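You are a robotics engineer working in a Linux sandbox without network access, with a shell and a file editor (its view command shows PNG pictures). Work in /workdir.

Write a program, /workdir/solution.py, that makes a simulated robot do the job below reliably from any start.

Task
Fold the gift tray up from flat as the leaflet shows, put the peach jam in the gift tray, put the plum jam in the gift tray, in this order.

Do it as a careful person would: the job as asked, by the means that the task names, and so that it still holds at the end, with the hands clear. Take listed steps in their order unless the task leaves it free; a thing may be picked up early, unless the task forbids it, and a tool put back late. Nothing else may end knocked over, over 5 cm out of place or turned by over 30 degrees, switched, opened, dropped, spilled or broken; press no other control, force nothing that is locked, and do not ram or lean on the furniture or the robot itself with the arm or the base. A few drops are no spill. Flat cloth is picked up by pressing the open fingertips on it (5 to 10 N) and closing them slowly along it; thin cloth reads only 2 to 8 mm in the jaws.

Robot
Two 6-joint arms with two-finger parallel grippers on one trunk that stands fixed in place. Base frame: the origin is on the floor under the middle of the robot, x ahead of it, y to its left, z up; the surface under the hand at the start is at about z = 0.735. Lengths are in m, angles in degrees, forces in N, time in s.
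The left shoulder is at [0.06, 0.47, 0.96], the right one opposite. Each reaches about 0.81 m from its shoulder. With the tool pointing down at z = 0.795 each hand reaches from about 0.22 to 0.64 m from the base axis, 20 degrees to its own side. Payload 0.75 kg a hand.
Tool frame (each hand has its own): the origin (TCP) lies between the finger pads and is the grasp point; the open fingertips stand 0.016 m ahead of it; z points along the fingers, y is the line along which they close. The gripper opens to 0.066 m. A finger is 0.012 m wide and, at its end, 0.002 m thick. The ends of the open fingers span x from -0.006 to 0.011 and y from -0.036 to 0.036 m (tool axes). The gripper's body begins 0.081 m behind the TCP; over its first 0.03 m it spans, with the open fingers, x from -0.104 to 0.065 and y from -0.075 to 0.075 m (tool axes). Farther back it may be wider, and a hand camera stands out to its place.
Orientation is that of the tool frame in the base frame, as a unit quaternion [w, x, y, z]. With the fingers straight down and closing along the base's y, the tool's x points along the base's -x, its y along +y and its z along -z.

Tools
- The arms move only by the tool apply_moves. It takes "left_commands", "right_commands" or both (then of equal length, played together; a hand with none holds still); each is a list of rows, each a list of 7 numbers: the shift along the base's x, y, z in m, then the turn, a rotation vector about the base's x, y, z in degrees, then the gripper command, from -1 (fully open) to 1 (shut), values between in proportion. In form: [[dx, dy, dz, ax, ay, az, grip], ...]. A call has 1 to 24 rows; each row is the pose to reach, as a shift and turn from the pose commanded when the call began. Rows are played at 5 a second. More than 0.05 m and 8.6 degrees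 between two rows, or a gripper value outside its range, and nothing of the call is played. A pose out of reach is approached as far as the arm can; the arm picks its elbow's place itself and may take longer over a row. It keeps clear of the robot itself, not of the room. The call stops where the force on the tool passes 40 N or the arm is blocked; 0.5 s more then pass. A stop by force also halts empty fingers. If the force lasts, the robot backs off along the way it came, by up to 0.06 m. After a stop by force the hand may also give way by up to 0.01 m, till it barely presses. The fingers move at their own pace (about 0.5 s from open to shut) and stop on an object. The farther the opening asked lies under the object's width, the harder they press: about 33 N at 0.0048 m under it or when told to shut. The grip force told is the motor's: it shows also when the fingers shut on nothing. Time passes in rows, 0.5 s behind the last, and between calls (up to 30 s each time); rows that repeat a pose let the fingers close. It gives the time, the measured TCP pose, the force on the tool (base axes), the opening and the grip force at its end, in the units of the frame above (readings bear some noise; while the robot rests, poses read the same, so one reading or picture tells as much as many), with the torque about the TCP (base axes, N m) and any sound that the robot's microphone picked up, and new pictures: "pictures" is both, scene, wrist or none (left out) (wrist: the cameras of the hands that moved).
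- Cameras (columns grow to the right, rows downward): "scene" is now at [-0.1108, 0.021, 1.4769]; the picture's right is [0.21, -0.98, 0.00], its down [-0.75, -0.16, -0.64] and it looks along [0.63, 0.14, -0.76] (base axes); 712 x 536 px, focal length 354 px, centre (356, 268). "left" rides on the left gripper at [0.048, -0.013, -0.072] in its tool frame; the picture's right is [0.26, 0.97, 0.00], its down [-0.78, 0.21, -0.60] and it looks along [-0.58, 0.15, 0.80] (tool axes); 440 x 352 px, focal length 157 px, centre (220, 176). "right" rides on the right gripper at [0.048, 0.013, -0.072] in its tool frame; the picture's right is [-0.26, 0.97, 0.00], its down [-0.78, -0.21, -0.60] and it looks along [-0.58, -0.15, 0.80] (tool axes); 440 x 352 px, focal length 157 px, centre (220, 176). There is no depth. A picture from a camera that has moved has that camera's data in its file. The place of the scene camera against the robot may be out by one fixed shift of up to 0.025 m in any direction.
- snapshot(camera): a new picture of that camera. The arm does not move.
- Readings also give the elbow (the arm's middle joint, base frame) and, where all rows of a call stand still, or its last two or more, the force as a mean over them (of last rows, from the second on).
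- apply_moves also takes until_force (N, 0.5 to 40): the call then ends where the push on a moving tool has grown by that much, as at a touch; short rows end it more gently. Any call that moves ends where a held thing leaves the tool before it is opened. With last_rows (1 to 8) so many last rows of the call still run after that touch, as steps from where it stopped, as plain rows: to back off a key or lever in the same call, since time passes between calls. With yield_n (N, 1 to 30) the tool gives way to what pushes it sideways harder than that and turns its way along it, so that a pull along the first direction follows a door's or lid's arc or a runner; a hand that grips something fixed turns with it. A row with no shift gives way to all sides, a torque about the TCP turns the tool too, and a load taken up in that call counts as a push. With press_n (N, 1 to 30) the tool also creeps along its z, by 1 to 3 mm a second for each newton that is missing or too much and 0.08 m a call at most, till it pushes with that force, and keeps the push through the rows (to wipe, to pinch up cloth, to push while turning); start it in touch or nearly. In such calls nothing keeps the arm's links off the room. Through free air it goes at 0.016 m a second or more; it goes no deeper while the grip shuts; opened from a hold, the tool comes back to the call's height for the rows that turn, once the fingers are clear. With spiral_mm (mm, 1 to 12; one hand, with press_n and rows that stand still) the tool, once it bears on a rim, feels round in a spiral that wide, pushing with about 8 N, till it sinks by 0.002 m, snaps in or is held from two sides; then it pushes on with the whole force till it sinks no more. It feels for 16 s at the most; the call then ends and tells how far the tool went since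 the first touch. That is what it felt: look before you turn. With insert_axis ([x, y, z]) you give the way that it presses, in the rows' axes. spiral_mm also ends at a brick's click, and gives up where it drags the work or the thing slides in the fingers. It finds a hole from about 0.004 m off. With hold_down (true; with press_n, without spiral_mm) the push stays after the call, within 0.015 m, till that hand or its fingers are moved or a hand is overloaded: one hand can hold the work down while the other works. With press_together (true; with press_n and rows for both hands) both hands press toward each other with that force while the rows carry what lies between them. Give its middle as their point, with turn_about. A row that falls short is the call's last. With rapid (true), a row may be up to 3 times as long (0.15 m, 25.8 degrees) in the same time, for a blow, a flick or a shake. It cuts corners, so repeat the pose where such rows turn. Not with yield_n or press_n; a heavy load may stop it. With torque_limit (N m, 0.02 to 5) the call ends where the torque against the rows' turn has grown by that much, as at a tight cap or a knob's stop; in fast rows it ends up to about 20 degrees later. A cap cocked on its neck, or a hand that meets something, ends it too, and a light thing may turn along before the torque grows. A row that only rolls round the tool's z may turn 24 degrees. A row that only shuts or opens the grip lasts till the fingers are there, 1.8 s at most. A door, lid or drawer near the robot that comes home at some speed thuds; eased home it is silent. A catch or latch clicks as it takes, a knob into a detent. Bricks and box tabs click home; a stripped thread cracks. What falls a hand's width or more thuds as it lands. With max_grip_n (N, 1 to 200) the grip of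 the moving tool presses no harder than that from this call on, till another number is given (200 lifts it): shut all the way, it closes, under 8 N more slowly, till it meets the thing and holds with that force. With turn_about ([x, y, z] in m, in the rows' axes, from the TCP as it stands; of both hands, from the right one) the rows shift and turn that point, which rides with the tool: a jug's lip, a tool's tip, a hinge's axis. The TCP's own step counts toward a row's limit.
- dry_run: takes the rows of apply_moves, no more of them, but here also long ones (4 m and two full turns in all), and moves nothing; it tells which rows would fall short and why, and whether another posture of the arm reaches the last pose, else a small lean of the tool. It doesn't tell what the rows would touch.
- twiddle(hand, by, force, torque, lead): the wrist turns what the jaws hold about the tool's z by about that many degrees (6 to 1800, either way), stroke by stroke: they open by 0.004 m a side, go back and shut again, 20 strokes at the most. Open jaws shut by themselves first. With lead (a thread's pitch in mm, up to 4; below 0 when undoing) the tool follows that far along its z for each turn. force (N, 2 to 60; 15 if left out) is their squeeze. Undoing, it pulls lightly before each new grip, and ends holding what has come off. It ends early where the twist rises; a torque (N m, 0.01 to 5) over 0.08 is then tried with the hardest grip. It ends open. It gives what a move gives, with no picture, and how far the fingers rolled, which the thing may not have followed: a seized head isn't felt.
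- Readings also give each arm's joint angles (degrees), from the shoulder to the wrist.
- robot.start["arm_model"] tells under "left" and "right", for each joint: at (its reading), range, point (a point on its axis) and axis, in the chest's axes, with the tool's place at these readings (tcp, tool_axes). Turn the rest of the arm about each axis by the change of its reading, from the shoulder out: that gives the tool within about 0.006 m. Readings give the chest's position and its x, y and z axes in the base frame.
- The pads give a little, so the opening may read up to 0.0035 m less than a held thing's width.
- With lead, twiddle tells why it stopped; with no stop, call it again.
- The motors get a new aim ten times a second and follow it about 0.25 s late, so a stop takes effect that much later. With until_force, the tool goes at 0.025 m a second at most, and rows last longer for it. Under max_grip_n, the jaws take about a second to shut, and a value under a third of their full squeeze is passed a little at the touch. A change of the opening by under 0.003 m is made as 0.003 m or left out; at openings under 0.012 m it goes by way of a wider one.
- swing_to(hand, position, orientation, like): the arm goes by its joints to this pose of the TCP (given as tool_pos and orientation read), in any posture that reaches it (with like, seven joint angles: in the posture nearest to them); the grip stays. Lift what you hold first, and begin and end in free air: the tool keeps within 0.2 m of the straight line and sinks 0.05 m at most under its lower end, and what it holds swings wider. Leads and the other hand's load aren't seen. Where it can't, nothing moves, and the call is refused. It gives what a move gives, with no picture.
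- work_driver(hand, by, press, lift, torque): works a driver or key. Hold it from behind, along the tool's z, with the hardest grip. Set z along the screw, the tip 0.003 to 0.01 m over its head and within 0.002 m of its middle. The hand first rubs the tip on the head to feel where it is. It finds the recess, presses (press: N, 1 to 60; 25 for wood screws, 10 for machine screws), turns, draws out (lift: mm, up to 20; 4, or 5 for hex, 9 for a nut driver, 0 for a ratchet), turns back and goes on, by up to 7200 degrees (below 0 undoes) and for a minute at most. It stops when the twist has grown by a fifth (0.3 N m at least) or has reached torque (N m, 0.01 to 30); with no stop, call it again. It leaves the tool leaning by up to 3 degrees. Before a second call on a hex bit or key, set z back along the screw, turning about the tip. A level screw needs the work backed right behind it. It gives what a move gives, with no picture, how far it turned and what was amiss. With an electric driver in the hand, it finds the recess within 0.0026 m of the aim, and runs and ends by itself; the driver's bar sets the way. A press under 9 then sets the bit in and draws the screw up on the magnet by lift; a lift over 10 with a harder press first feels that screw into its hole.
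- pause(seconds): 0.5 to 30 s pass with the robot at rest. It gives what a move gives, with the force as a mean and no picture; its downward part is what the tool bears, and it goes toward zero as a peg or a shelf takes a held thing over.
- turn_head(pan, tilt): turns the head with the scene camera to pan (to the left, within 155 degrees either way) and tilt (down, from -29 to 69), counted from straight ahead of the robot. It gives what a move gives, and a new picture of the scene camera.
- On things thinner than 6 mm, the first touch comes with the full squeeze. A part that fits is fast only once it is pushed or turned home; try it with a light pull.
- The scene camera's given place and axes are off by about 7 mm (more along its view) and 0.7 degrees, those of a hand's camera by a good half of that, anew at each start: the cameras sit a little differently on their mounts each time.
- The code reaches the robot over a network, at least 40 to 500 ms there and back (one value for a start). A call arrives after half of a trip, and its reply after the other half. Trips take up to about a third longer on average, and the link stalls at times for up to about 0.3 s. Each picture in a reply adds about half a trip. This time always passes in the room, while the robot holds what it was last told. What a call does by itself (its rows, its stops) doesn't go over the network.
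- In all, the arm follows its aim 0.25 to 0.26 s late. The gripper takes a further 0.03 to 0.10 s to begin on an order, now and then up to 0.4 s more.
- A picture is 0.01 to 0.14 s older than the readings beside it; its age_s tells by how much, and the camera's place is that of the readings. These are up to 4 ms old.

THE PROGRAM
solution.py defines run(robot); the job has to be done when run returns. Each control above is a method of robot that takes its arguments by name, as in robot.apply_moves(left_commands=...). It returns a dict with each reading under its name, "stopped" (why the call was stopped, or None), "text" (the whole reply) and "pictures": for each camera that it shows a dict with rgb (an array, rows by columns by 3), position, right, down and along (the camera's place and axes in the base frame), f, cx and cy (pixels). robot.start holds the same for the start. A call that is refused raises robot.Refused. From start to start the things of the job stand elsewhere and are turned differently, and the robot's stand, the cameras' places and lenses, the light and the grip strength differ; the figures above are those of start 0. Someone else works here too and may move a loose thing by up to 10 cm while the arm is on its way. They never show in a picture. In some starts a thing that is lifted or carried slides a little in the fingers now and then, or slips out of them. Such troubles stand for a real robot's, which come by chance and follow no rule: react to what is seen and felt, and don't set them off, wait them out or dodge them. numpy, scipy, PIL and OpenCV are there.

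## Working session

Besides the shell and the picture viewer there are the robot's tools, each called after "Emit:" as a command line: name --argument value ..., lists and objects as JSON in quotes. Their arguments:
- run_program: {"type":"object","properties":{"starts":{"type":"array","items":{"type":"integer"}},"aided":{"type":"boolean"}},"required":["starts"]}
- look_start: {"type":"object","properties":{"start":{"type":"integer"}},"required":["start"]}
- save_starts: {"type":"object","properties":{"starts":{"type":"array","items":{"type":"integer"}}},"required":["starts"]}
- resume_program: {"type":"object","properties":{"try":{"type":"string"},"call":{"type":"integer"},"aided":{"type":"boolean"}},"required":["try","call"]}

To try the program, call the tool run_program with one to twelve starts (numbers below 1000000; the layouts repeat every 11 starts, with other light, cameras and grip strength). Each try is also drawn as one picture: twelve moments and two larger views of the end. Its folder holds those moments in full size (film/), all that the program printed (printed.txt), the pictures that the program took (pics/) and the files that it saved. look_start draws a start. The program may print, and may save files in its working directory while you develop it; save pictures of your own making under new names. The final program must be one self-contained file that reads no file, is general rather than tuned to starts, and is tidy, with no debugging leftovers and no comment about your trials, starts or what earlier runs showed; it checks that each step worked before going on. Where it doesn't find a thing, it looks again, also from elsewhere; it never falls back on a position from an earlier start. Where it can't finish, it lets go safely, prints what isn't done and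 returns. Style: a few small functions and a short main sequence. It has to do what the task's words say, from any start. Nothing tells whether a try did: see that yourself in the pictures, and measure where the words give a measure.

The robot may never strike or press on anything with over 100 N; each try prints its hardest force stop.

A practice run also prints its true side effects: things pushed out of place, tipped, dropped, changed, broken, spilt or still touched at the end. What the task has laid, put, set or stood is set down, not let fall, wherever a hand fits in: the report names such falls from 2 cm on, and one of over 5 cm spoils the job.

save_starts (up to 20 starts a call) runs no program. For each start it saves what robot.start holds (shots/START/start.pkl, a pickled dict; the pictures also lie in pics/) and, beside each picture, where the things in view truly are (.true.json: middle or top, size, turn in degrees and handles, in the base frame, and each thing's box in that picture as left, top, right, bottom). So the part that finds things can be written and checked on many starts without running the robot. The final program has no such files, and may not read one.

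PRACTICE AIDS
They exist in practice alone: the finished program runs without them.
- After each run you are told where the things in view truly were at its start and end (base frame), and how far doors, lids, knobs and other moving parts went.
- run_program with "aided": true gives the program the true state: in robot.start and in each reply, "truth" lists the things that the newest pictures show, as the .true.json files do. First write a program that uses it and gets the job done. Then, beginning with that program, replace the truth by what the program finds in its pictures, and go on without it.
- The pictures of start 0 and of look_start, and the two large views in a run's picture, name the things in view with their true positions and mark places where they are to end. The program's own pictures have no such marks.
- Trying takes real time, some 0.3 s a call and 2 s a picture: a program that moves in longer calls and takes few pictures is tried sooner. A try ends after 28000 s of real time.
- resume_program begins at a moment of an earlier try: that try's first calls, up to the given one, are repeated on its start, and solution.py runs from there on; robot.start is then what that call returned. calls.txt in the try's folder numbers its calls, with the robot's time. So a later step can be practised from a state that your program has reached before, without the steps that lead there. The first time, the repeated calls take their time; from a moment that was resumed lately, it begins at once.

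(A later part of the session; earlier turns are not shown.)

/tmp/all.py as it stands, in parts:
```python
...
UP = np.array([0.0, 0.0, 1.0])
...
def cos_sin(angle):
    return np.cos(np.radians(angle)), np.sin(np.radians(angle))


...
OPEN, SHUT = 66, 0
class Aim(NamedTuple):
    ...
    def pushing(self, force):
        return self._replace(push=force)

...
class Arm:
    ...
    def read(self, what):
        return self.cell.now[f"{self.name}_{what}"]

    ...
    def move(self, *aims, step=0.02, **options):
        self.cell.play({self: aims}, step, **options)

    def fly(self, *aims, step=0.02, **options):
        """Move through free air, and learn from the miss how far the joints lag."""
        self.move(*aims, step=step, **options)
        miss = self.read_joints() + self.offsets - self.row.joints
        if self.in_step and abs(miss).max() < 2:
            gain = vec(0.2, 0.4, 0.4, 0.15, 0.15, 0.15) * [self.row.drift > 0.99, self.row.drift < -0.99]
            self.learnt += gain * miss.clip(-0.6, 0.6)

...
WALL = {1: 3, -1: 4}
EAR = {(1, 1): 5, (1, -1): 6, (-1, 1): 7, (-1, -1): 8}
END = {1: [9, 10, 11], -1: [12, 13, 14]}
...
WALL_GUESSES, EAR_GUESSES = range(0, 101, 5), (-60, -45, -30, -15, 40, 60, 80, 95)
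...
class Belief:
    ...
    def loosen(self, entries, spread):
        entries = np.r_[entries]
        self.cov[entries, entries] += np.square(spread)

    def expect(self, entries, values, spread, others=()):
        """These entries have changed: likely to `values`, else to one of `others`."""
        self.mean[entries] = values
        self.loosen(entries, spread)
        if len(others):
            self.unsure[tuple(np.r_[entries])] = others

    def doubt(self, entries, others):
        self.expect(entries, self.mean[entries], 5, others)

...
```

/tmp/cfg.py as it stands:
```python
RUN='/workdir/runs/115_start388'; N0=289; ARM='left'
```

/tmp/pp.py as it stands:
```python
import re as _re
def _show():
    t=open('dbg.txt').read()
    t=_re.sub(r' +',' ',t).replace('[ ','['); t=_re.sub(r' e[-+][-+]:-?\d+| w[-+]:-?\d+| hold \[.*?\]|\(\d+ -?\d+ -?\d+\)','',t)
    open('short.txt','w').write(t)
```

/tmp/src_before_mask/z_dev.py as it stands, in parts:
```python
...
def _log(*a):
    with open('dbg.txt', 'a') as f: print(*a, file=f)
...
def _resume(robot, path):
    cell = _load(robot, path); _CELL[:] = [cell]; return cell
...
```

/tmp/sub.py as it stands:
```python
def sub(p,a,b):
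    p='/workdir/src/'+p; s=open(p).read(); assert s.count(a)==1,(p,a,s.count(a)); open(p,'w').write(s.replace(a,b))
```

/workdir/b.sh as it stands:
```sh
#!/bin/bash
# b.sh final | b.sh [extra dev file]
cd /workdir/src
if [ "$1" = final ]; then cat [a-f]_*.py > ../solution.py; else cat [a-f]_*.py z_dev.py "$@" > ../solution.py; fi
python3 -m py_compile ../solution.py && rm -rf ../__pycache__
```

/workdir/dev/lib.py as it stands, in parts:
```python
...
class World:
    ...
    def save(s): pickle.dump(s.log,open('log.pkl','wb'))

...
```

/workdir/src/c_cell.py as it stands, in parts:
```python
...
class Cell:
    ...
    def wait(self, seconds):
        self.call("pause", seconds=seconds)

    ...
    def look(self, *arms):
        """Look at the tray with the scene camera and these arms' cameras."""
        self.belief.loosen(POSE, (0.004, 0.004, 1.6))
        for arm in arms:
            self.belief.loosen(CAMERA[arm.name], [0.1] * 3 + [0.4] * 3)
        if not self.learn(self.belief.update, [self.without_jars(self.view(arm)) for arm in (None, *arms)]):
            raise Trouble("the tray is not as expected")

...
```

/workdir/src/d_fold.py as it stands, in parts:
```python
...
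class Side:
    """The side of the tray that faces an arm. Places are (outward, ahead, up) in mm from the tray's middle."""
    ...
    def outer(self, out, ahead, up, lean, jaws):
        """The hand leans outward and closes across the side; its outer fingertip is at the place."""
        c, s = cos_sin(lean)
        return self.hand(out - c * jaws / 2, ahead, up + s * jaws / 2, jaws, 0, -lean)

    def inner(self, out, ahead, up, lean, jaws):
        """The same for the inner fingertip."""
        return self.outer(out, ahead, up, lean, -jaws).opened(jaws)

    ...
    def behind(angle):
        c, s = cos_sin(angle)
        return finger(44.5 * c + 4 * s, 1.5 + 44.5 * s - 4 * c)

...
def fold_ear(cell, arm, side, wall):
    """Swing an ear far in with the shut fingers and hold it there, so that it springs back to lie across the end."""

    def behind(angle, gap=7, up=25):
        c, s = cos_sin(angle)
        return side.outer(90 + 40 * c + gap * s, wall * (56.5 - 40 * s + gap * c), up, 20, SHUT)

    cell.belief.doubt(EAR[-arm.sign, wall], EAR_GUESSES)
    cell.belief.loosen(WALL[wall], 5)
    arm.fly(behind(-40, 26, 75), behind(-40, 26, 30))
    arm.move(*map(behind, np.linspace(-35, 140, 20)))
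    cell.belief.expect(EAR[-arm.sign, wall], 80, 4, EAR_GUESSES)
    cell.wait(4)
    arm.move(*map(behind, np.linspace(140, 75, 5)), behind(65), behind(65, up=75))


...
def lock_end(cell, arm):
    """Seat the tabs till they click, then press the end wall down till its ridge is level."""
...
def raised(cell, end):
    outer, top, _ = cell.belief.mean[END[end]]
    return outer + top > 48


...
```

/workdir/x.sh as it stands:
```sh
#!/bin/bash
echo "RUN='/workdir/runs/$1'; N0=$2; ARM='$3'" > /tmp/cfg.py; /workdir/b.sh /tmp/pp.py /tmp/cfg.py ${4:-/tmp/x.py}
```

```bash
cd /workdir; python3 - <<'E'
exec(open('/tmp/sub.py').read())
sub('d_fold.py','''    cell.belief.doubt(EAR[-arm.sign, wall], EAR_GUESSES)
    cell.belief.loosen(WALL[wall], 5)
    arm.fly(behind(-40, 26, 75), behind(-40, 26, 30))
    arm.move(*map(behind, np.linspace(-35, 140, 20)))
    cell.belief.expect(EAR[-arm.sign, wall], 80, 4, EAR_GUESSES)
    cell.wait(4)
    arm.move(*map(behind, np.linspace(140, 75, 5)), behind(65), behind(65, up=75))''','''    last = 140 if wall > 0 else 149    # the ear on the robot's side follows the fingers less far
    cell.belief.doubt(EAR[-arm.sign, wall], EAR_GUESSES)
    cell.belief.loosen(WALL[wall], 5)
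    arm.fly(behind(-40, 26, 75), behind(-40, 26, 30))
    arm.move(*map(behind, np.linspace(-35, last, 20)))
    cell.belief.expect(EAR[-arm.sign, wall], 83, 4, EAR_GUESSES)
    cell.wait(4)
    arm.move(*map(behind, np.linspace(last, 75, 5)), behind(65), behind(65, up=75))''')
E
cat > /tmp/x.py <<'E'

WAY = ((112, 78, 38, 50, 0), (92, 77, 46, 54, 0), (72, 75, 48, 52, 0), (60, 70, 46, 52, 1), (55, 61, 36, 51, 3),
       (54, 50, 28, 48, 4), (56, 36, 18, 42, 5), (60, 24, 6, 37, 4), (64, 13, -6, 37, 3))
def run(robot):
    cell = _resume(robot, '%s/state%03d.pkl' % (RUN, N0)); arm = getattr(cell, ARM); end = -arm.sign
    cell.end, cell.clicked = end, set()
    try:
        cell.look(arm)
        side = Side(arm)
        slopes = np.cumsum(cell.belief.mean[END[end]])
        reach, height = np.array(cos_sin(slopes)) @ (53.2, 6.7, 51) + (93.2, 1.5)
        _log('reach,height', reach, height)
        above = side.inner(max(reach, 135) + 14, 0, 120, 35, 14)
        arm.fly(above, above, above.raised(WAY[0][1] - 120))
        for out, up, lean, jaws, force in WAY:
            arm.move(side.inner(out, 0, up, lean, jaws).pushing(-force * UP), step=0.012)
        arm.move(*(side.outer(103.5, 0, 17, -12, jaws).pushing(-3 * UP) for jaws in (36, 36, 32, 28, 24, 21, 18, 17)))
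        lock_end(cell, arm)
    except Trouble as t: _log('TROUBLE', t)
    _show()
E
./x.sh 123_start583964 242 right; grep -n -E "slide_tray|STEP|roll_flap \[ *(1[0-9][0-9])" runs/123_start583964/dbg.txt | sed -n '12,24p' | cut -c1-50; cat /tmp/cl.py | head -40
```

```text
185:  #193 r slide_tray [ 30 -57  25] d [ 0  0 -1]
186:  #194 r slide_tray [ 30 -57  25] d [ 0  0 -2]
195:  #205 r slide_tray [ 30 -57  25] d [ 3  0 -2]
196:  #206 r slide_tray [ 30 -57  25] d [ 2  0 -2]
215:STEP #224 fold_end right
230:  #242 l slide_tray [-30 -56  25] d [-2 -1 -2]
235:  #245 r roll_flap [172   0  73] d [0 2 1] F6 
259:STEP #265 fold_tray
266:STEP #272 carry_tray
277:STEP #282 fold_end right
285:  #291 l slide_tray [-30 -57  25] d [3 0 1] F1
286:  #292 l slide_tray [-30 -57  25] d [2 0 1] F1
289:  #295 r roll_flap [155   0  71] d [0 0 3] F5 
import sys; ARG=sys.argv[1:]; exec(open('/tmp/off.py').read())
import json,glob,itertools
def truth(s):
    tr=json.load(open(glob.glob(f'shots/{s}/pics/*_scene.true.json')[0])); return {t['name']:t for t in (tr if isinstance(tr,list) else tr['things'])}
lay={0:(.559,.241,.461,.292),1:(.624,.245,.515,.237),2:(.396,.23,.475,.308),3:(.546,.294,.451,.239),4:(.385,.29,.47,.22),5:(.42,.238,.529,.253),6:(.601,.229,.492,.242),7:(.447,.326,.532,.256),8:(.389,.352,.451,.261),9:(.42,.232,.529,.239),10:(.392,.224,.469,.303)}
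def hand(j):
    P=[]
    for z in np.linspace(0.016,-0.081,14):
        t=np.interp(z,(-0.081,-0.045,0.016),(0.042,0.032,0.001)); w=np.interp(z,(-0.081,-0.045,0.016),(0.025,0.017,0.0055))
        P+=[(0.003+x*w,s*(j/2000+y*t),z) for x in (-1,0,1) for y in (0,.5,1) for s in (-1,1)]
    g=np.linspace
    P+=list(itertools.product(g(-.03,.03,4),g(-.075,.075,9),(-.081,-.111)))+list(itertools.product(g(-.104,0,6),(-.02,.02),(-.081,-.111)))+list(itertools.product(g(.03,.065,3),(-.03,0,.03),(-.06,-.111)))
    return np.array(P)
REC=[]
def play(cell,aims,step=0.02,carrying=False,**o):
    f=sys._getframe(1)
    while f.f_code.co_name in ('move','fly','travel'): f=f.f_back
    for arm,way in aims.items():
        rows=sum(arm.plan(way,step),[]); arm.row=rows[-1]
        REC.extend((f.f_code.co_name+':'+str(f.f_lineno),arm.name,r.aim) for r in rows)
Cell.play=play; Cell.look=Cell.wait=lambda *a:None; Cell.find_tray=lambda c:c.park(*c.arms)
_rj=Arm.read_joints; Arm.read_joints=lambda a:a.row.joints if hasattr(a,"row") else _rj(a); Arm.width=lambda a:30; Arm.swing=lambda a,r:(setattr(a,'row',r),setattr(a,'in_step',True))
def after(name,fn):
    f=globals()[name]
    def w(*a): f(*a); fn(*a)
    globals()[name]=w
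after('pry_wall',lambda c,a:c.belief.mean.__setitem__(WALL[a.sign],38))
after('seat_tabs',lambda c,a,p:setattr(c,'clicks',c.clicks+1))
after('overfold_wall',lambda c,a,l:c.belief.mean.__setitem__(WALL[a.sign],92))
OFF=np.zeros(3)
after('carry_tray',lambda c,g:c.belief.mean.__setitem__(POSE,np.add(g,OFF)))
if ARG and ARG[0]=='curl':
    _r=roll_flap
    def roll_flap(c,a): c.belief.mean[END[-a.sign]]=(52,54,65); _r(c,a)
worst={}
for L in range(11):
  t=truth(L)['gift tray']
  for OFF in (0,0,0),(0.015,0.015,5),(0.015,0.015,-5):
    c=Cell(R); c.belief.mean[POSE]=*t['centre'][:2],wrap(t['yaw'],180); REC.clear()
    for a in c.arms: a.swing_home()
```

Emit:
resume_program --try "123_start583964" --call 242 --aided true

```text
start 583964: the program ran to its end; ended at 512 s after 7 calls; force stops 2, the hardest at 40 N; side effects: gift tray back is still touched; gift tray left inner is still touched; picture: runs/124_start583964/film.png
truly, at the start (base frame, m): gift tray middle [0.42, -0.04, 0.736], turned 162.0 degrees; peach jam middle [0.447, 0.326, 0.782], turned -121.0 degrees; gift tray inside top [0.419, -0.044, 0.738], turned 162.0 degrees; plum jam middle [0.532, 0.256, 0.782], turned -141.0 degrees; gift tray back wall middle [0.394, -0.119, 0.736], turned to -0.0 degrees (shut 90.0, open 0.0); gift tray right back ear middle [0.286, -0.082, 0.736], turned to -0.0 degrees (shut 90.0, open 0.0); gift tray right outer wall middle [0.306, -0.003, 0.736], turned to 0.0 degrees (shut 90.0, open 0.0); gift tray right wall top middle [0.278, 0.007, 0.736], turned to -0.0 degrees (shut 90.0, open 0.0); small jam board middle [0.49, 0.291, 0.741], turned -129.0 degrees; gift tray right inner wall middle [0.25, 0.016, 0.736], turned to -0.0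 degrees (shut 90.0, open 0.0); gift tray right front ear middle [0.337, 0.073, 0.736], turned to -0.0 degrees (shut 90.0, open 0.0); gift tray front wall middle [0.447, 0.039, 0.736], turned to -0.0 degrees (shut 90.0, open 0.0); gift tray left back ear middle [0.503, -0.154, 0.736], turned to 0.0 degrees (shut 90.0, open 0.0); gift tray left outer wall middle [0.534, -0.078, 0.736], turned to 0.0 degrees (shut 90.0, open 0.0); gift tray left wall top middle [0.562, -0.088, 0.736], turned to -0.0 degrees (shut 90.0, open 0.0); gift tray left front ear middle [0.555, 0.001, 0.736], turned to -0.0 degrees (shut 90.0, open 0.0)
truly, at the end (base frame, m): gift tray middle [0.352, -0.035, 0.736], turned 94.0 degrees; peach jam middle [0.447, 0.326, 0.782], turned -121.0 degrees; gift tray inside top [0.348, -0.035, 0.738], turned 94.0 degrees; plum jam middle [0.532, 0.256, 0.782], turned -141.0 degrees; gift tray left inner wall middle [0.36, -0.137, 0.785], turned to -3.0 degrees (shut 90.0, open 0.0); gift tray back wall middle [0.296, -0.039, 0.763], turned to 90.2 degrees (shut 90.0, open 0.0); gift tray left wall top middle [0.362, -0.164, 0.773], turned to 116.5 degrees (shut 90.0, open 0.0); gift tray left outer wall middle [0.361, -0.148, 0.754], turned to 41.4 degrees (shut 90.0, open 0.0); gift tray left front ear middle [0.392, -0.124, 0.762], turned to 84.7 degrees (shut 90.0, open 0.0); gift tray left back ear middle [0.328, -0.128, 0.762], turned to 86.0 degrees (shut 90.0, open 0.0); gift tray right inner wall middle [0.346, 0.052, 0.763], turned to 89.2 degrees (shut 90.0, open 0.0); gift tray right wall top middle [0.345, 0.055, 0.79], turned to 90.1 degrees (shut 90.0, open 0.0); gift tray right front ear middle [0.378, 0.058, 0.762], turned to 89.5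 degrees (shut 90.0, open 0.0); gift tray front wall middle [0.409, -0.03, 0.763], turned to 89.1 degrees (shut 90.0, open 0.0); small jam board middle [0.49, 0.291, 0.741], turned -129.0 degrees
truly, parts that move: gift tray back wall turns from 90 (shut) to 0 (open) degrees: -0 at the start, -0 to 158.3 on the way, 90.2 at the end; gift tray right back ear turns from 90 (shut) to 0 (open) degrees: -0 at the start, -70.1 to 136.4 on the way, 89.5 at the end; gift tray right outer wall turns from 90 (shut) to 0 (open) degrees: 0 at the start, 0 to 90.5 on the way, 89.5 at the end; gift tray right wall top turns from 90 (shut) to 0 (open) degrees: -0 at the start, -0.1 to 99.2 on the way, 90.1 at the end; gift tray right inner wall turns from 90 (shut) to 0 (open) degrees: -0 at the start, -0 to 101.9 on the way, 89.2 at the end; gift tray right front ear turns from 90 (shut) to 0 (open) degrees: -0 at the start, -69 to 148.1 on the way, 89.5 at the end; gift tray front wall turns from 90 (shut) to 0 (open) degrees: -0 at the start, -0 to 158 on the way, 89.1 at the end; gift tray left back ear turns from 90 (shut) to 0 (open) degrees: 0 at the start, -70.1 to 135 on the way, 86 at the end
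```

```bash
cd /workdir; cat $(ls -d runs/* | tail -1)/short.txt | sed -E 's/ o-:.*i-:[0-9]+//' | cut -c1-120
```

```text
 LOOK #244 sr agr 0.93 0.95  o+:34 t+:32 i+:10 [-1.9 -0.2 -1.1] [-3. 1.4 3.7]
 TRUE  o+:32 t+:42
reach,height 152.23995522827676 87.07233419776036
 #245 r run [172 0 74] d [1 3 2] F5 w13.9 |  o+:32 t+:42
 #246 r run [132 0 63] d [3 1 -1] F10 w50.0 |  o+:32 t+:42
 #247 r run [111 0 58] d [3 2 0] F15 w54.1 |  o+:33 t+:87
 #248 r run [89 0 56] d [10 13 6] F32 w51.3 |  o+:42 t+:125 i+:-11
 #249 !! stopped in row 2 (right hand): the force on the tool passed its limit at 40 N (the readings are from after the 
 #249 r run [97 17 62] d [0 0 0] F4 w51.3 |  o+:41 t+:117 i+:-3
TROUBLE stopped in row 2 (right hand): the force on the tool passed its limit at 40 N (the readings are from after the s
```

```bash
cd /workdir; ls runs/124_start583964/pics runs/124_start583964/film | tr '\n' ' '; python3 - <<'E'
from PIL import Image
import glob
a=Image.open(sorted(glob.glob('/workdir/runs/124_start583964/pics/*right.png'))[-1]).resize((880,704),Image.BICUBIC).rotate(180)
a.save('/tmp/v/a.png')
E
```

```text
runs/124_start583964/film: 00_0s.png 01_29s.png 02_53s.png 03_80s.png 04_108s.png 05_146s.png 06_175s.png 07_219s.png 08_291s.png 09_366s.png 10_432s.png 11_512s.png  runs/124_start583964/pics: 283_scene.json 283_scene.png 284_right.json 284_right.png 
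```

View /tmp/v/a.png

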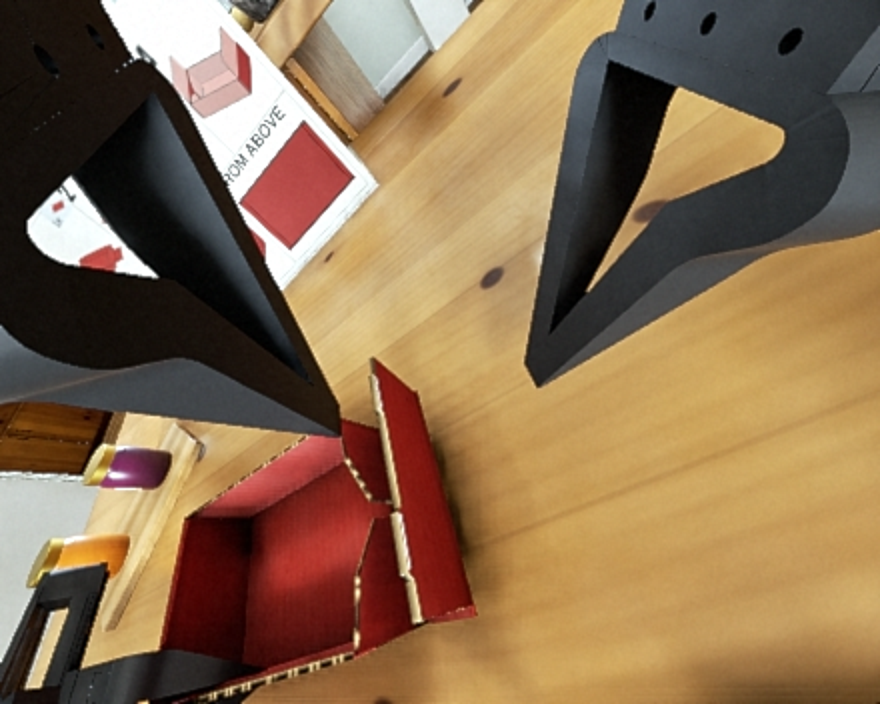

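```bash
cd /workdir; cat > /tmp/x.py <<'E'

WAY = ((112, 78, 45, 62, 0), (95, 76, 50, 62, 0), (75, 76, 50, 60, 0), (60, 72, 47, 54, 1), (55, 61, 36, 51, 3),
       (54, 50, 28, 48, 4), (56, 36, 18, 42, 5), (60, 24, 6, 37, 4), (64, 13, -6, 37, 3))
def run(robot):
    cell = _resume(robot, '%s/state%03d.pkl' % (RUN, N0)); arm = getattr(cell, ARM); end = -arm.sign
    cell.end, cell.clicked = end, set()
    try:
        cell.look(arm)
        side = Side(arm)
        if cell.belief.mean[END[end][0]] < 38:
            arm.fly(*(side.outer(175, 0, up, 42, SHUT) for up in (120, 120, 60, 16)))
            for out, up in (135, 16), (112, 24), (96, 38):
                arm.move(side.outer(out, 0, up, 42, SHUT), step=0.01)
            cell.wait(3)
            arm.move(side.outer(130, 0, 30, 42, SHUT), side.outer(165, 0, 50, 42, SHUT), side.outer(170, 0, 110, 35, SHUT))
            arm.fly(side.inner(165, 0, 122, 35, 60))
            cell.belief.expect(END[end][0], 50, 5)
            cell.look(arm)
            side = Side(arm)
        slopes = np.cumsum(cell.belief.mean[END[end]])
        reach, height = np.array(cos_sin(slopes)) @ (53.2, 6.7, 51) + (93.2, 1.5)
        _log('reach,height', reach, height)
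        above = side.inner(max(reach, 135) + 14, 0, 120, 35, 14)
        arm.fly(above, above, above.raised(WAY[0][1] - 120))
        for out, up, lean, jaws, force in WAY:
            arm.move(side.inner(out, 0, up, lean, jaws).pushing(-force * UP), step=0.012)
        arm.move(*(side.outer(103.5, 0, 17, -12, jaws).pushing(-3 * UP) for jaws in (36, 36, 32, 28, 24, 21, 18, 17)))
        lock_end(cell, arm)
    except Trouble as t: _log('TROUBLE', t)
    _show()
E
./x.sh 123_start583964 242 right; cat > s.sh <<'E'
#!/bin/bash
# s.sh: the short log of the last experiment
cat $(ls -d /workdir/runs/* | sort -V | tail -1)/short.txt | sed -E "s/ ${1:-o-}:[-0-9]+ t[-+]:[-0-9]+ i[-+]:[-0-9]+//; s/ \(the readings.*//; s/ \[[-0-9. ]+\] \[[-0-9. ]+\]$//" | cut -c1-110
E
chmod +x s.sh
```

```text
(no output)
```

Emit:
resume_program --try "123_start583964" --call 242 --aided true

```text
start 583964: the program ran to its end; ended at 556 s after 32 calls; force stops 0; side effects: gift tray back is still touched; picture: runs/125_start583964/film.png
truly, at the start (base frame, m): gift tray middle [0.42, -0.04, 0.736], turned 162.0 degrees; peach jam middle [0.447, 0.326, 0.782], turned -121.0 degrees; gift tray inside top [0.419, -0.044, 0.738], turned 162.0 degrees; plum jam middle [0.532, 0.256, 0.782], turned -141.0 degrees; gift tray back wall middle [0.394, -0.119, 0.736], turned to -0.0 degrees (shut 90.0, open 0.0); gift tray right back ear middle [0.286, -0.082, 0.736], turned to -0.0 degrees (shut 90.0, open 0.0); gift tray right outer wall middle [0.306, -0.003, 0.736], turned to 0.0 degrees (shut 90.0, open 0.0); gift tray right wall top middle [0.278, 0.007, 0.736], turned to -0.0 degrees (shut 90.0, open 0.0); small jam board middle [0.49, 0.291, 0.741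], turned -129.0 degrees; gift tray right inner wall middle [0.25, 0.016, 0.736], turned to -0.0 degrees (shut 90.0, open 0.0); gift tray right front ear middle [0.337, 0.073, 0.736], turned to -0.0 degrees (shut 90.0, open 0.0); gift tray front wall middle [0.447, 0.039, 0.736], turned to -0.0 degrees (shut 90.0, open 0.0); gift tray left back ear middle [0.503, -0.154, 0.736], turned to 0.0 degrees (shut 90.0, open 0.0); gift tray left outer wall middle [0.534, -0.078, 0.736], turned to 0.0 degrees (shut 90.0, open 0.0); gift tray left wall top middle [0.562, -0.088, 0.736], turned to -0.0 degrees (shut 90.0, open 0.0); gift tray left front ear middle [0.555, 0.001, 0.736], turned to -0.0 degrees (shut 90.0, open 0.0)
truly, at the end (base frame, m): gift tray middle [0.348, -0.044, 0.737], turned 90.0 degrees; peach jam middle [0.447, 0.326, 0.782], turned -121.0 degrees; gift tray inside top [0.344, -0.044, 0.738], turned 90.0 degrees; plum jam middle [0.532, 0.256, 0.782], turned -141.0 degrees; gift tray back wall middle [0.291, -0.043, 0.763], turned to 90.2 degrees (shut 90.0, open 0.0); gift tray left wall top middle [0.347, -0.134, 0.79], turned to 88.3 degrees (shut 90.0, open 0.0); gift tray left inner wall middle [0.347, -0.13, 0.764], turned to 90.9 degrees (shut 90.0, open 0.0); gift tray left outer wall middle [0.347, -0.137, 0.763], turned to 89.5 degrees (shut 90.0, open 0.0); gift tray right inner wall middle [0.348, 0.043, 0.764], turned to 89.2 degrees (shut 90.0, open 0.0); gift tray right wall top middle [0.348, 0.047, 0.79], turned to 90.0 degrees (shut 90.0, open 0.0); gift tray right outer wall middle [0.348, 0.05, 0.763], turned to 89.5 degrees (shut 90.0, open 0.0); gift tray front wall middle [0.404, -0.044, 0.763], turned to 89.4 degrees (shut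 90.0, open 0.0); small jam board middle [0.49, 0.291, 0.741], turned -129.0 degrees
truly, parts that move: gift tray back wall turns from 90 (shut) to 0 (open) degrees: -0 at the start, -0 to 90.2 on the way, 90.2 at the end; gift tray right back ear turns from 90 (shut) to 0 (open) degrees: -0 at the start, -0 to 89.5 on the way, 89.5 at the end; gift tray right outer wall turns from 90 (shut) to 0 (open) degrees: 0 at the start, 0 to 89.5 on the way, 89.5 at the end; gift tray right wall top turns from 90 (shut) to 0 (open) degrees: -0 at the start, -0 to 90.1 on the way, 90 at the end; gift tray right inner wall turns from 90 (shut) to 0 (open) degrees: -0 at the start, -0 to 89.2 on the way, 89.2 at the end; gift tray right front ear turns from 90 (shut) to 0 (open) degrees: -0 at the start, -0 to 89.5 on the way, 89.5 at the end; gift tray front wall turns from 90 (shut) to 0 (open) degrees: -0 at the start, -0 to 89.4 on the way, 89.4 at the end; gift tray left back ear turns from 90 (shut) to 0 (open) degrees: 0 at the start, 0 to 90 on the way, 89.5 at the end
```

```bash
cd /workdir; ./s.sh; ./x.sh 123_start583964 292 right
```

```text
 LOOK #244 sr agr 0.93 0.96  o+:34 t+:31 i+:10
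 TRUE  o+:32 t+:42
 #245 r run [175 0 16] d [1 0 0] F9 w0.0 |  o+:32 t+:42
 #246 r run [135 0 16] d [3 0 -1] F10 w0.0 |  o+:32 t+:42
 #247 r run [112 0 24] d [4 1 -2] F8 w0.0 |  o+:56 t+:41
 #248 r run [96 0 38] d [6 1 -5] F10 w0.0 |  o+:77 t+:41
 #250 r run [170 0 110] d [4 0 -2] F8 w0.0 |  o+:42 t+:41
 #251 r run [190 0 105] d [0 1 1] F12 w60.2 |  o+:42 t+:41
 LOOK #253 sr agr 0.93 0.96  o+:43 t+:32 i+:9
 TRUE  o+:42 t+:41
reach,height 138.1304997323176 95.28423251930816
 #254 r run [158 0 74] d [0 1 1] F5 w13.9 |  o+:42 t+:41
 #255 r run [134 0 56] d [1 -3 -1] F4 w62.2 |  o+:59 t+:47 i+:2
 #256 r run [115 0 52] d [2 -2 -2] F12 w62.2 |  o+:70 t+:55 i+:2
 #257 r run [94 0 53] d [3 0 -3] F10 w59.2 |  o+:84 t+:56 i+:3
 #258 r run [78 0 52] d [4 1 -2] F7 w54.1 |  o+:90 t+:63 i+:4
 #259 r run [76 0 46] d [3 2 0] F5 w51.3 |  o+:90 t+:77 i+:7
 #260 r run [75 0 39] d [3 1 -4] F11 w48.3 |  o+:90 t+:99 i+:10
 #261 r run [76 0 30] d [3 -1 -3] F11 w42.8 |  o+:90 t+:100 i+:30
 #262 r run [78 0 22] d [3 -1 -3] F11 w37.1 |  o+:90 t+:100 i+:48
 #263 r run [82 0 15] d [2 -1 -3] F12 w37.1 |  o+:90 t+:99 i+:58
 #264 !! stopped in row 9 (right hand): the held thing left the tool; the commanded pose is now the measured o
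 #267 r run [95 0 15] d [-3 -1 -2] F10 w16.0 |  o+:90 t+:70 i+:108
 #268 r seat_tabs [90 0 26] d [-1 0 -1] F15 w19.0 |  o+:90 t+:70 i+:108
 #269 r seat_tabs [90 0 26] d [1 0 -1] F10 w8.5 |  o+:90 t+:71 i+:109
 #270 r seat_tabs [90 0 26] d [1 0 0] F8 w8.8 |  o+:90 t+:71 i+:109
 #271 !! heard: click, click
 #271 r seat_tabs [90 0 12] d [1 -1 -2] F10 w9.2 |  o+:90 t+:82 i+:99
 #272 r seat_tabs [90 0 12] d [3 -2 -7] F2 w24.1 |  o+:90 t+:82 i+:97
 #273 r press_ridge [88 0 64] d [2 0 -4] F3 w0.0 |  o+:90 t+:82 i+:97
 #274 r press_ridge [88 0 81] d [0 -1 -2] F7 w0.0 |  o+:90 t+:88 i+:91
```

Emit:
resume_program --try "123_start583964" --call 292 --aided true

```text
start 583964: the program ran to its end; ended at 644 s after 35 calls; force stops 0; side effects: gift tray back is still touched; gift tray left side is still touched; gift tray left roll is still touched; gift tray left inner is still touched; picture: runs/126_start583964/film.png
truly, at the start (base frame, m): gift tray middle [0.42, -0.04, 0.736], turned 162.0 degrees; peach jam middle [0.447, 0.326, 0.782], turned -121.0 degrees; gift tray inside top [0.419, -0.044, 0.738], turned 162.0 degrees; plum jam middle [0.532, 0.256, 0.782], turned -141.0 degrees; gift tray back wall middle [0.394, -0.119, 0.736], turned to -0.0 degrees (shut 90.0, open 0.0); gift tray right back ear middle [0.286, -0.082, 0.736], turned to -0.0 degrees (shut 90.0, open 0.0); gift tray right outer wall middle [0.306, -0.003, 0.736], turned to 0.0 degrees (shut 90.0, open 0.0); gift tray right wall top middle [0.278, 0.007, 0.736], turned to -0.0 degrees (shut 90.0, open 0.0); small jam board middle [0.49, 0.291, 0.741], turned -129.0 degrees; gift tray right inner wall middle [0.25, 0.016, 0.736], turned to -0.0 degrees (shut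 90.0, open 0.0); gift tray right front ear middle [0.337, 0.073, 0.736], turned to -0.0 degrees (shut 90.0, open 0.0); gift tray front wall middle [0.447, 0.039, 0.736], turned to -0.0 degrees (shut 90.0, open 0.0); gift tray left back ear middle [0.503, -0.154, 0.736], turned to 0.0 degrees (shut 90.0, open 0.0); gift tray left outer wall middle [0.534, -0.078, 0.736], turned to 0.0 degrees (shut 90.0, open 0.0); gift tray left wall top middle [0.562, -0.088, 0.736], turned to -0.0 degrees (shut 90.0, open 0.0); gift tray left front ear middle [0.555, 0.001, 0.736], turned to -0.0 degrees (shut 90.0, open 0.0)
truly, at the end (base frame, m): gift tray middle [0.346, -0.064, 0.761], turned 80.0 degrees; peach jam middle [0.447, 0.326, 0.782], turned -121.0 degrees; gift tray inside top [0.342, -0.063, 0.762], turned 80.0 degrees; plum jam middle [0.532, 0.256, 0.782], turned -141.0 degrees; gift tray left outer wall middle [0.329, -0.158, 0.811], turned to 64.5 degrees (shut 90.0, open 0.0); gift tray left inner wall middle [0.333, -0.137, 0.844], turned to 95.0 degrees (shut 90.0, open 0.0); gift tray left back ear middle [0.299, -0.139, 0.81], turned to 86.0 degrees (shut 90.0, open 0.0); gift tray left wall top middle [0.328, -0.163, 0.84], turned to 4.1 degrees (shut 90.0, open 0.0); gift tray back wall middle [0.29, -0.047, 0.786], turned to 86.3 degrees (shut 90.0, open 0.0); gift tray right inner wall middle [0.362, 0.025, 0.765], turned to 89.2 degrees (shut 90.0, open 0.0); gift tray right wall top middle [0.364, 0.035, 0.789], turned to 90.0 degrees (shut 90.0, open 0.0); gift tray right outer wall middle [0.363, 0.032, 0.763], turned to 89.4 degrees (shut 90.0, open 0.0); gift tray front wall middle [0.402, -0.067, 0.787], turned to 91.3 degrees (shut 90.0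, open 0.0); gift tray right front ear middle [0.393, 0.022, 0.762], turned to 89.5 degrees (shut 90.0, open 0.0); small jam board middle [0.49, 0.291, 0.741], turned -129.0 degrees
truly, parts that move: gift tray back wall turns from 90 (shut) to 0 (open) degrees: -0 at the start, -0 to 91.5 on the way, 86.3 at the end; gift tray right back ear turns from 90 (shut) to 0 (open) degrees: -0 at the start, -0 to 89.5 on the way, 89.5 at the end; gift tray right outer wall turns from 90 (shut) to 0 (open) degrees: 0 at the start, 0 to 89.5 on the way, 89.4 at the end; gift tray right wall top turns from 90 (shut) to 0 (open) degrees: -0 at the start, -0 to 90.1 on the way, 90 at the end; gift tray right inner wall turns from 90 (shut) to 0 (open) degrees: -0 at the start, -0 to 89.2 on the way, 89.2 at the end; gift tray right front ear turns from 90 (shut) to 0 (open) degrees: -0 at the start, -0 to 89.5 on the way, 89.5 at the end; gift tray front wall turns from 90 (shut) to 0 (open) degrees: -0 at the start, -0 to 91.6 on the way, 91.3 at the end; gift tray left back ear turns from 90 (shut) to 0 (open) degrees: 0 at the start, 0 to 126.5 on the way, 86 at the end
```

```bash
cd /workdir; ./s.sh
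```

```text
 LOOK #294 sr agr 0.96 0.96  o+:42 t+:47 i+:37
 TRUE  o+:42 t+:20 i+:65
reach,height 102.58492667704036 85.39604462658079
 #295 r run [155 0 74] d [-1 -1 2] F4 w13.6 |  o+:42 t+:20 i+:65
 #296 r run [134 0 56] d [-2 -2 2] F5 w61.5 |  o+:42 t+:20 i+:65
 #297 r run [115 0 52] d [2 0 0] F11 w61.5 |  o+:44 t+:31 i+:65
 #298 r run [94 0 53] d [2 0 -1] F10 w61.5 |  o+:48 t+:31 i+:66
 #299 r run [78 0 52] d [9 4 -4] F13 w55.1 |  o+:58 t+:10 i+:91
 #300 !! stopped in row 3 (right hand): the held thing left the tool; the commanded pose is now the measured o
 #301 !! stopped (right hand): the held thing left the tool; the commanded pose is now the measured one
 #303 r run [76 0 46] d [9 4 -5] F10 w52.0 |  o+:56 t+:21 i+:82
 #304 !! stopped in row 2 (right hand): the held thing left the tool; the commanded pose is now the measured o
 #307 r run [75 0 39] d [10 5 -4] F18 w45.6 |  o+:56 i+:113
 #308 r run [76 0 30] d [5 5 0] F14 w44.2 |  o+:63 t+:4 i+:116
 #309 r run [78 0 22] d [1 5 6] F19 w44.9 |  o+:70 t+:4 i+:115
 #310 r run [82 0 15] d [2 5 8] F22 w45.6 |  o+:70 t+:15 i+:104
 #311 r run [95 0 15] d [-6 4 6] F19 w44.9 |  o+:69 t+:21 i+:99
 #312 r seat_tabs [90 0 26] d [2 2 -5] F18 w44.9 |  o+:61 t+:20 i+:98
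 #313 r seat_tabs [90 0 26] d [1 1 -4] F16 w45.2 |  o+:62 t+:20 i+:97
 #314 r seat_tabs [90 0 26] d [1 1 -3] F15 w45.6 |  o+:62 t+:23 i+:94
 #315 r seat_tabs [90 0 12] d [3 -1 -3] F10 w44.5 |  o+:59 t+:27 i+:94
 #316 r seat_tabs [90 0 12] d [3 -1 -3] F12 w43.5 |  o+:60 t+:24 i+:97
 #317 r seat_tabs [90 0 26] d [1 -4 -9] F22 w43.2 |  o+:63 t+:18 i+:98
 #318 r seat_tabs [90 0 26] d [1 -4 -8] F18 w43.5 |  o+:63 t+:18 i+:98
 #319 r seat_tabs [90 0 26] d [1 -4 -6] F17 w43.9 |  o+:62 t+:19 i+:96
 #320 r seat_tabs [90 0 12] d [3 -2 -3] F13 w43.5 |  o+:59 t+:25 i+:96
 #321 r seat_tabs [90 0 12] d [3 -2 -3] F11 w43.2 |  o+:59 t+:24 i+:98
 #322 r seat_tabs [90 0 26] d [0 -2 -9] F22 w43.2 |  o+:63 t+:18 i+:98
 #323 r seat_tabs [90 0 26] d [0 -2 -8] F17 w43.2 |  o+:63 t+:17 i+:98
 #324 r seat_tabs [90 0 26] d [0 -2 -5] F13 w43.9 |  o+:62 t+:21 i+:93
 #325 r seat_tabs [90 0 12] d [4 -2 -2] F13 w43.9 |  o+:58 t+:28 i+:93
 #326 r seat_tabs [90 0 12] d [4 -2 -3] F10 w43.2 |  o+:58 t+:25 i+:96
 #327 !! stopped in row 10 (right hand): the arm was blocked; the commanded pose is now the measured one
 #327 r press_ridge [89 -14 66] d [0 0 0] F8 w43.2 |  o+:65 t+:4 i+:95
TROUBLE stopped in row 10 (right hand): the arm was blocked; the commanded pose is now the measured one
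```

```bash
cd /workdir; ls; cat b.sh; wc -l src/*; cat /tmp/x.py | head -80
```

```text
b.sh
d.sh
dev
k.sh
last.sh
mont.py
pics
runs
s.sh
shots
solution.py
src
start0
sum.sh
tr.sh
v.sh
x.sh
#!/bin/bash
# b.sh final | b.sh [extra dev file]
cd /workdir/src
if [ "$1" = final ]; then cat [a-f]_*.py > ../solution.py; else cat [a-f]_*.py z_dev.py "$@" > ../solution.py; fi
python3 -m py_compile ../solution.py && rm -rf ../__pycache__
  267 src/a_arm.py
  402 src/b_tray.py
  128 src/c_cell.py
  441 src/d_fold.py
  191 src/e_jar.py
   34 src/f_main.py
   95 src/z_dev.py
 1558 total

WAY = ((112, 78, 45, 62, 0), (95, 76, 50, 62, 0), (75, 76, 50, 60, 0), (60, 72, 47, 54, 1), (55, 61, 36, 51, 3),
       (54, 50, 28, 48, 4), (56, 36, 18, 42, 5), (60, 24, 6, 37, 4), (64, 13, -6, 37, 3))
def run(robot):
    cell = _resume(robot, '%s/state%03d.pkl' % (RUN, N0)); arm = getattr(cell, ARM); end = -arm.sign
    cell.end, cell.clicked = end, set()
    try:
        cell.look(arm)
        side = Side(arm)
        if cell.belief.mean[END[end][0]] < 38:
            arm.fly(*(side.outer(175, 0, up, 42, SHUT) for up in (120, 120, 60, 16)))
            for out, up in (135, 16), (112, 24), (96, 38):
                arm.move(side.outer(out, 0, up, 42, SHUT), step=0.01)
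            cell.wait(3)
            arm.move(side.outer(130, 0, 30, 42, SHUT), side.outer(165, 0, 50, 42, SHUT), side.outer(170, 0, 110, 35, SHUT))
            arm.fly(side.inner(165, 0, 122, 35, 60))
            cell.belief.expect(END[end][0], 50, 5)
            cell.look(arm)
            side = Side(arm)
        slopes = np.cumsum(cell.belief.mean[END[end]])
        reach, height = np.array(cos_sin(slopes)) @ (53.2, 6.7, 51) + (93.2, 1.5)
        _log('reach,height', reach, height)
        above = side.inner(max(reach, 135) + 14, 0, 120, 35, 14)
        arm.fly(above, above, above.raised(WAY[0][1] - 120))
        for out, up, lean, jaws, force in WAY:
            arm.move(side.inner(out, 0, up, lean, jaws).pushing(-force * UP), step=0.012)
        arm.move(*(side.outer(103.5, 0, 17, -12, jaws).pushing(-3 * UP) for jaws in (36, 36, 32, 28, 24, 21, 18, 17)))
        lock_end(cell, arm)
    except Trouble as t: _log('TROUBLE', t)
    _show()
```

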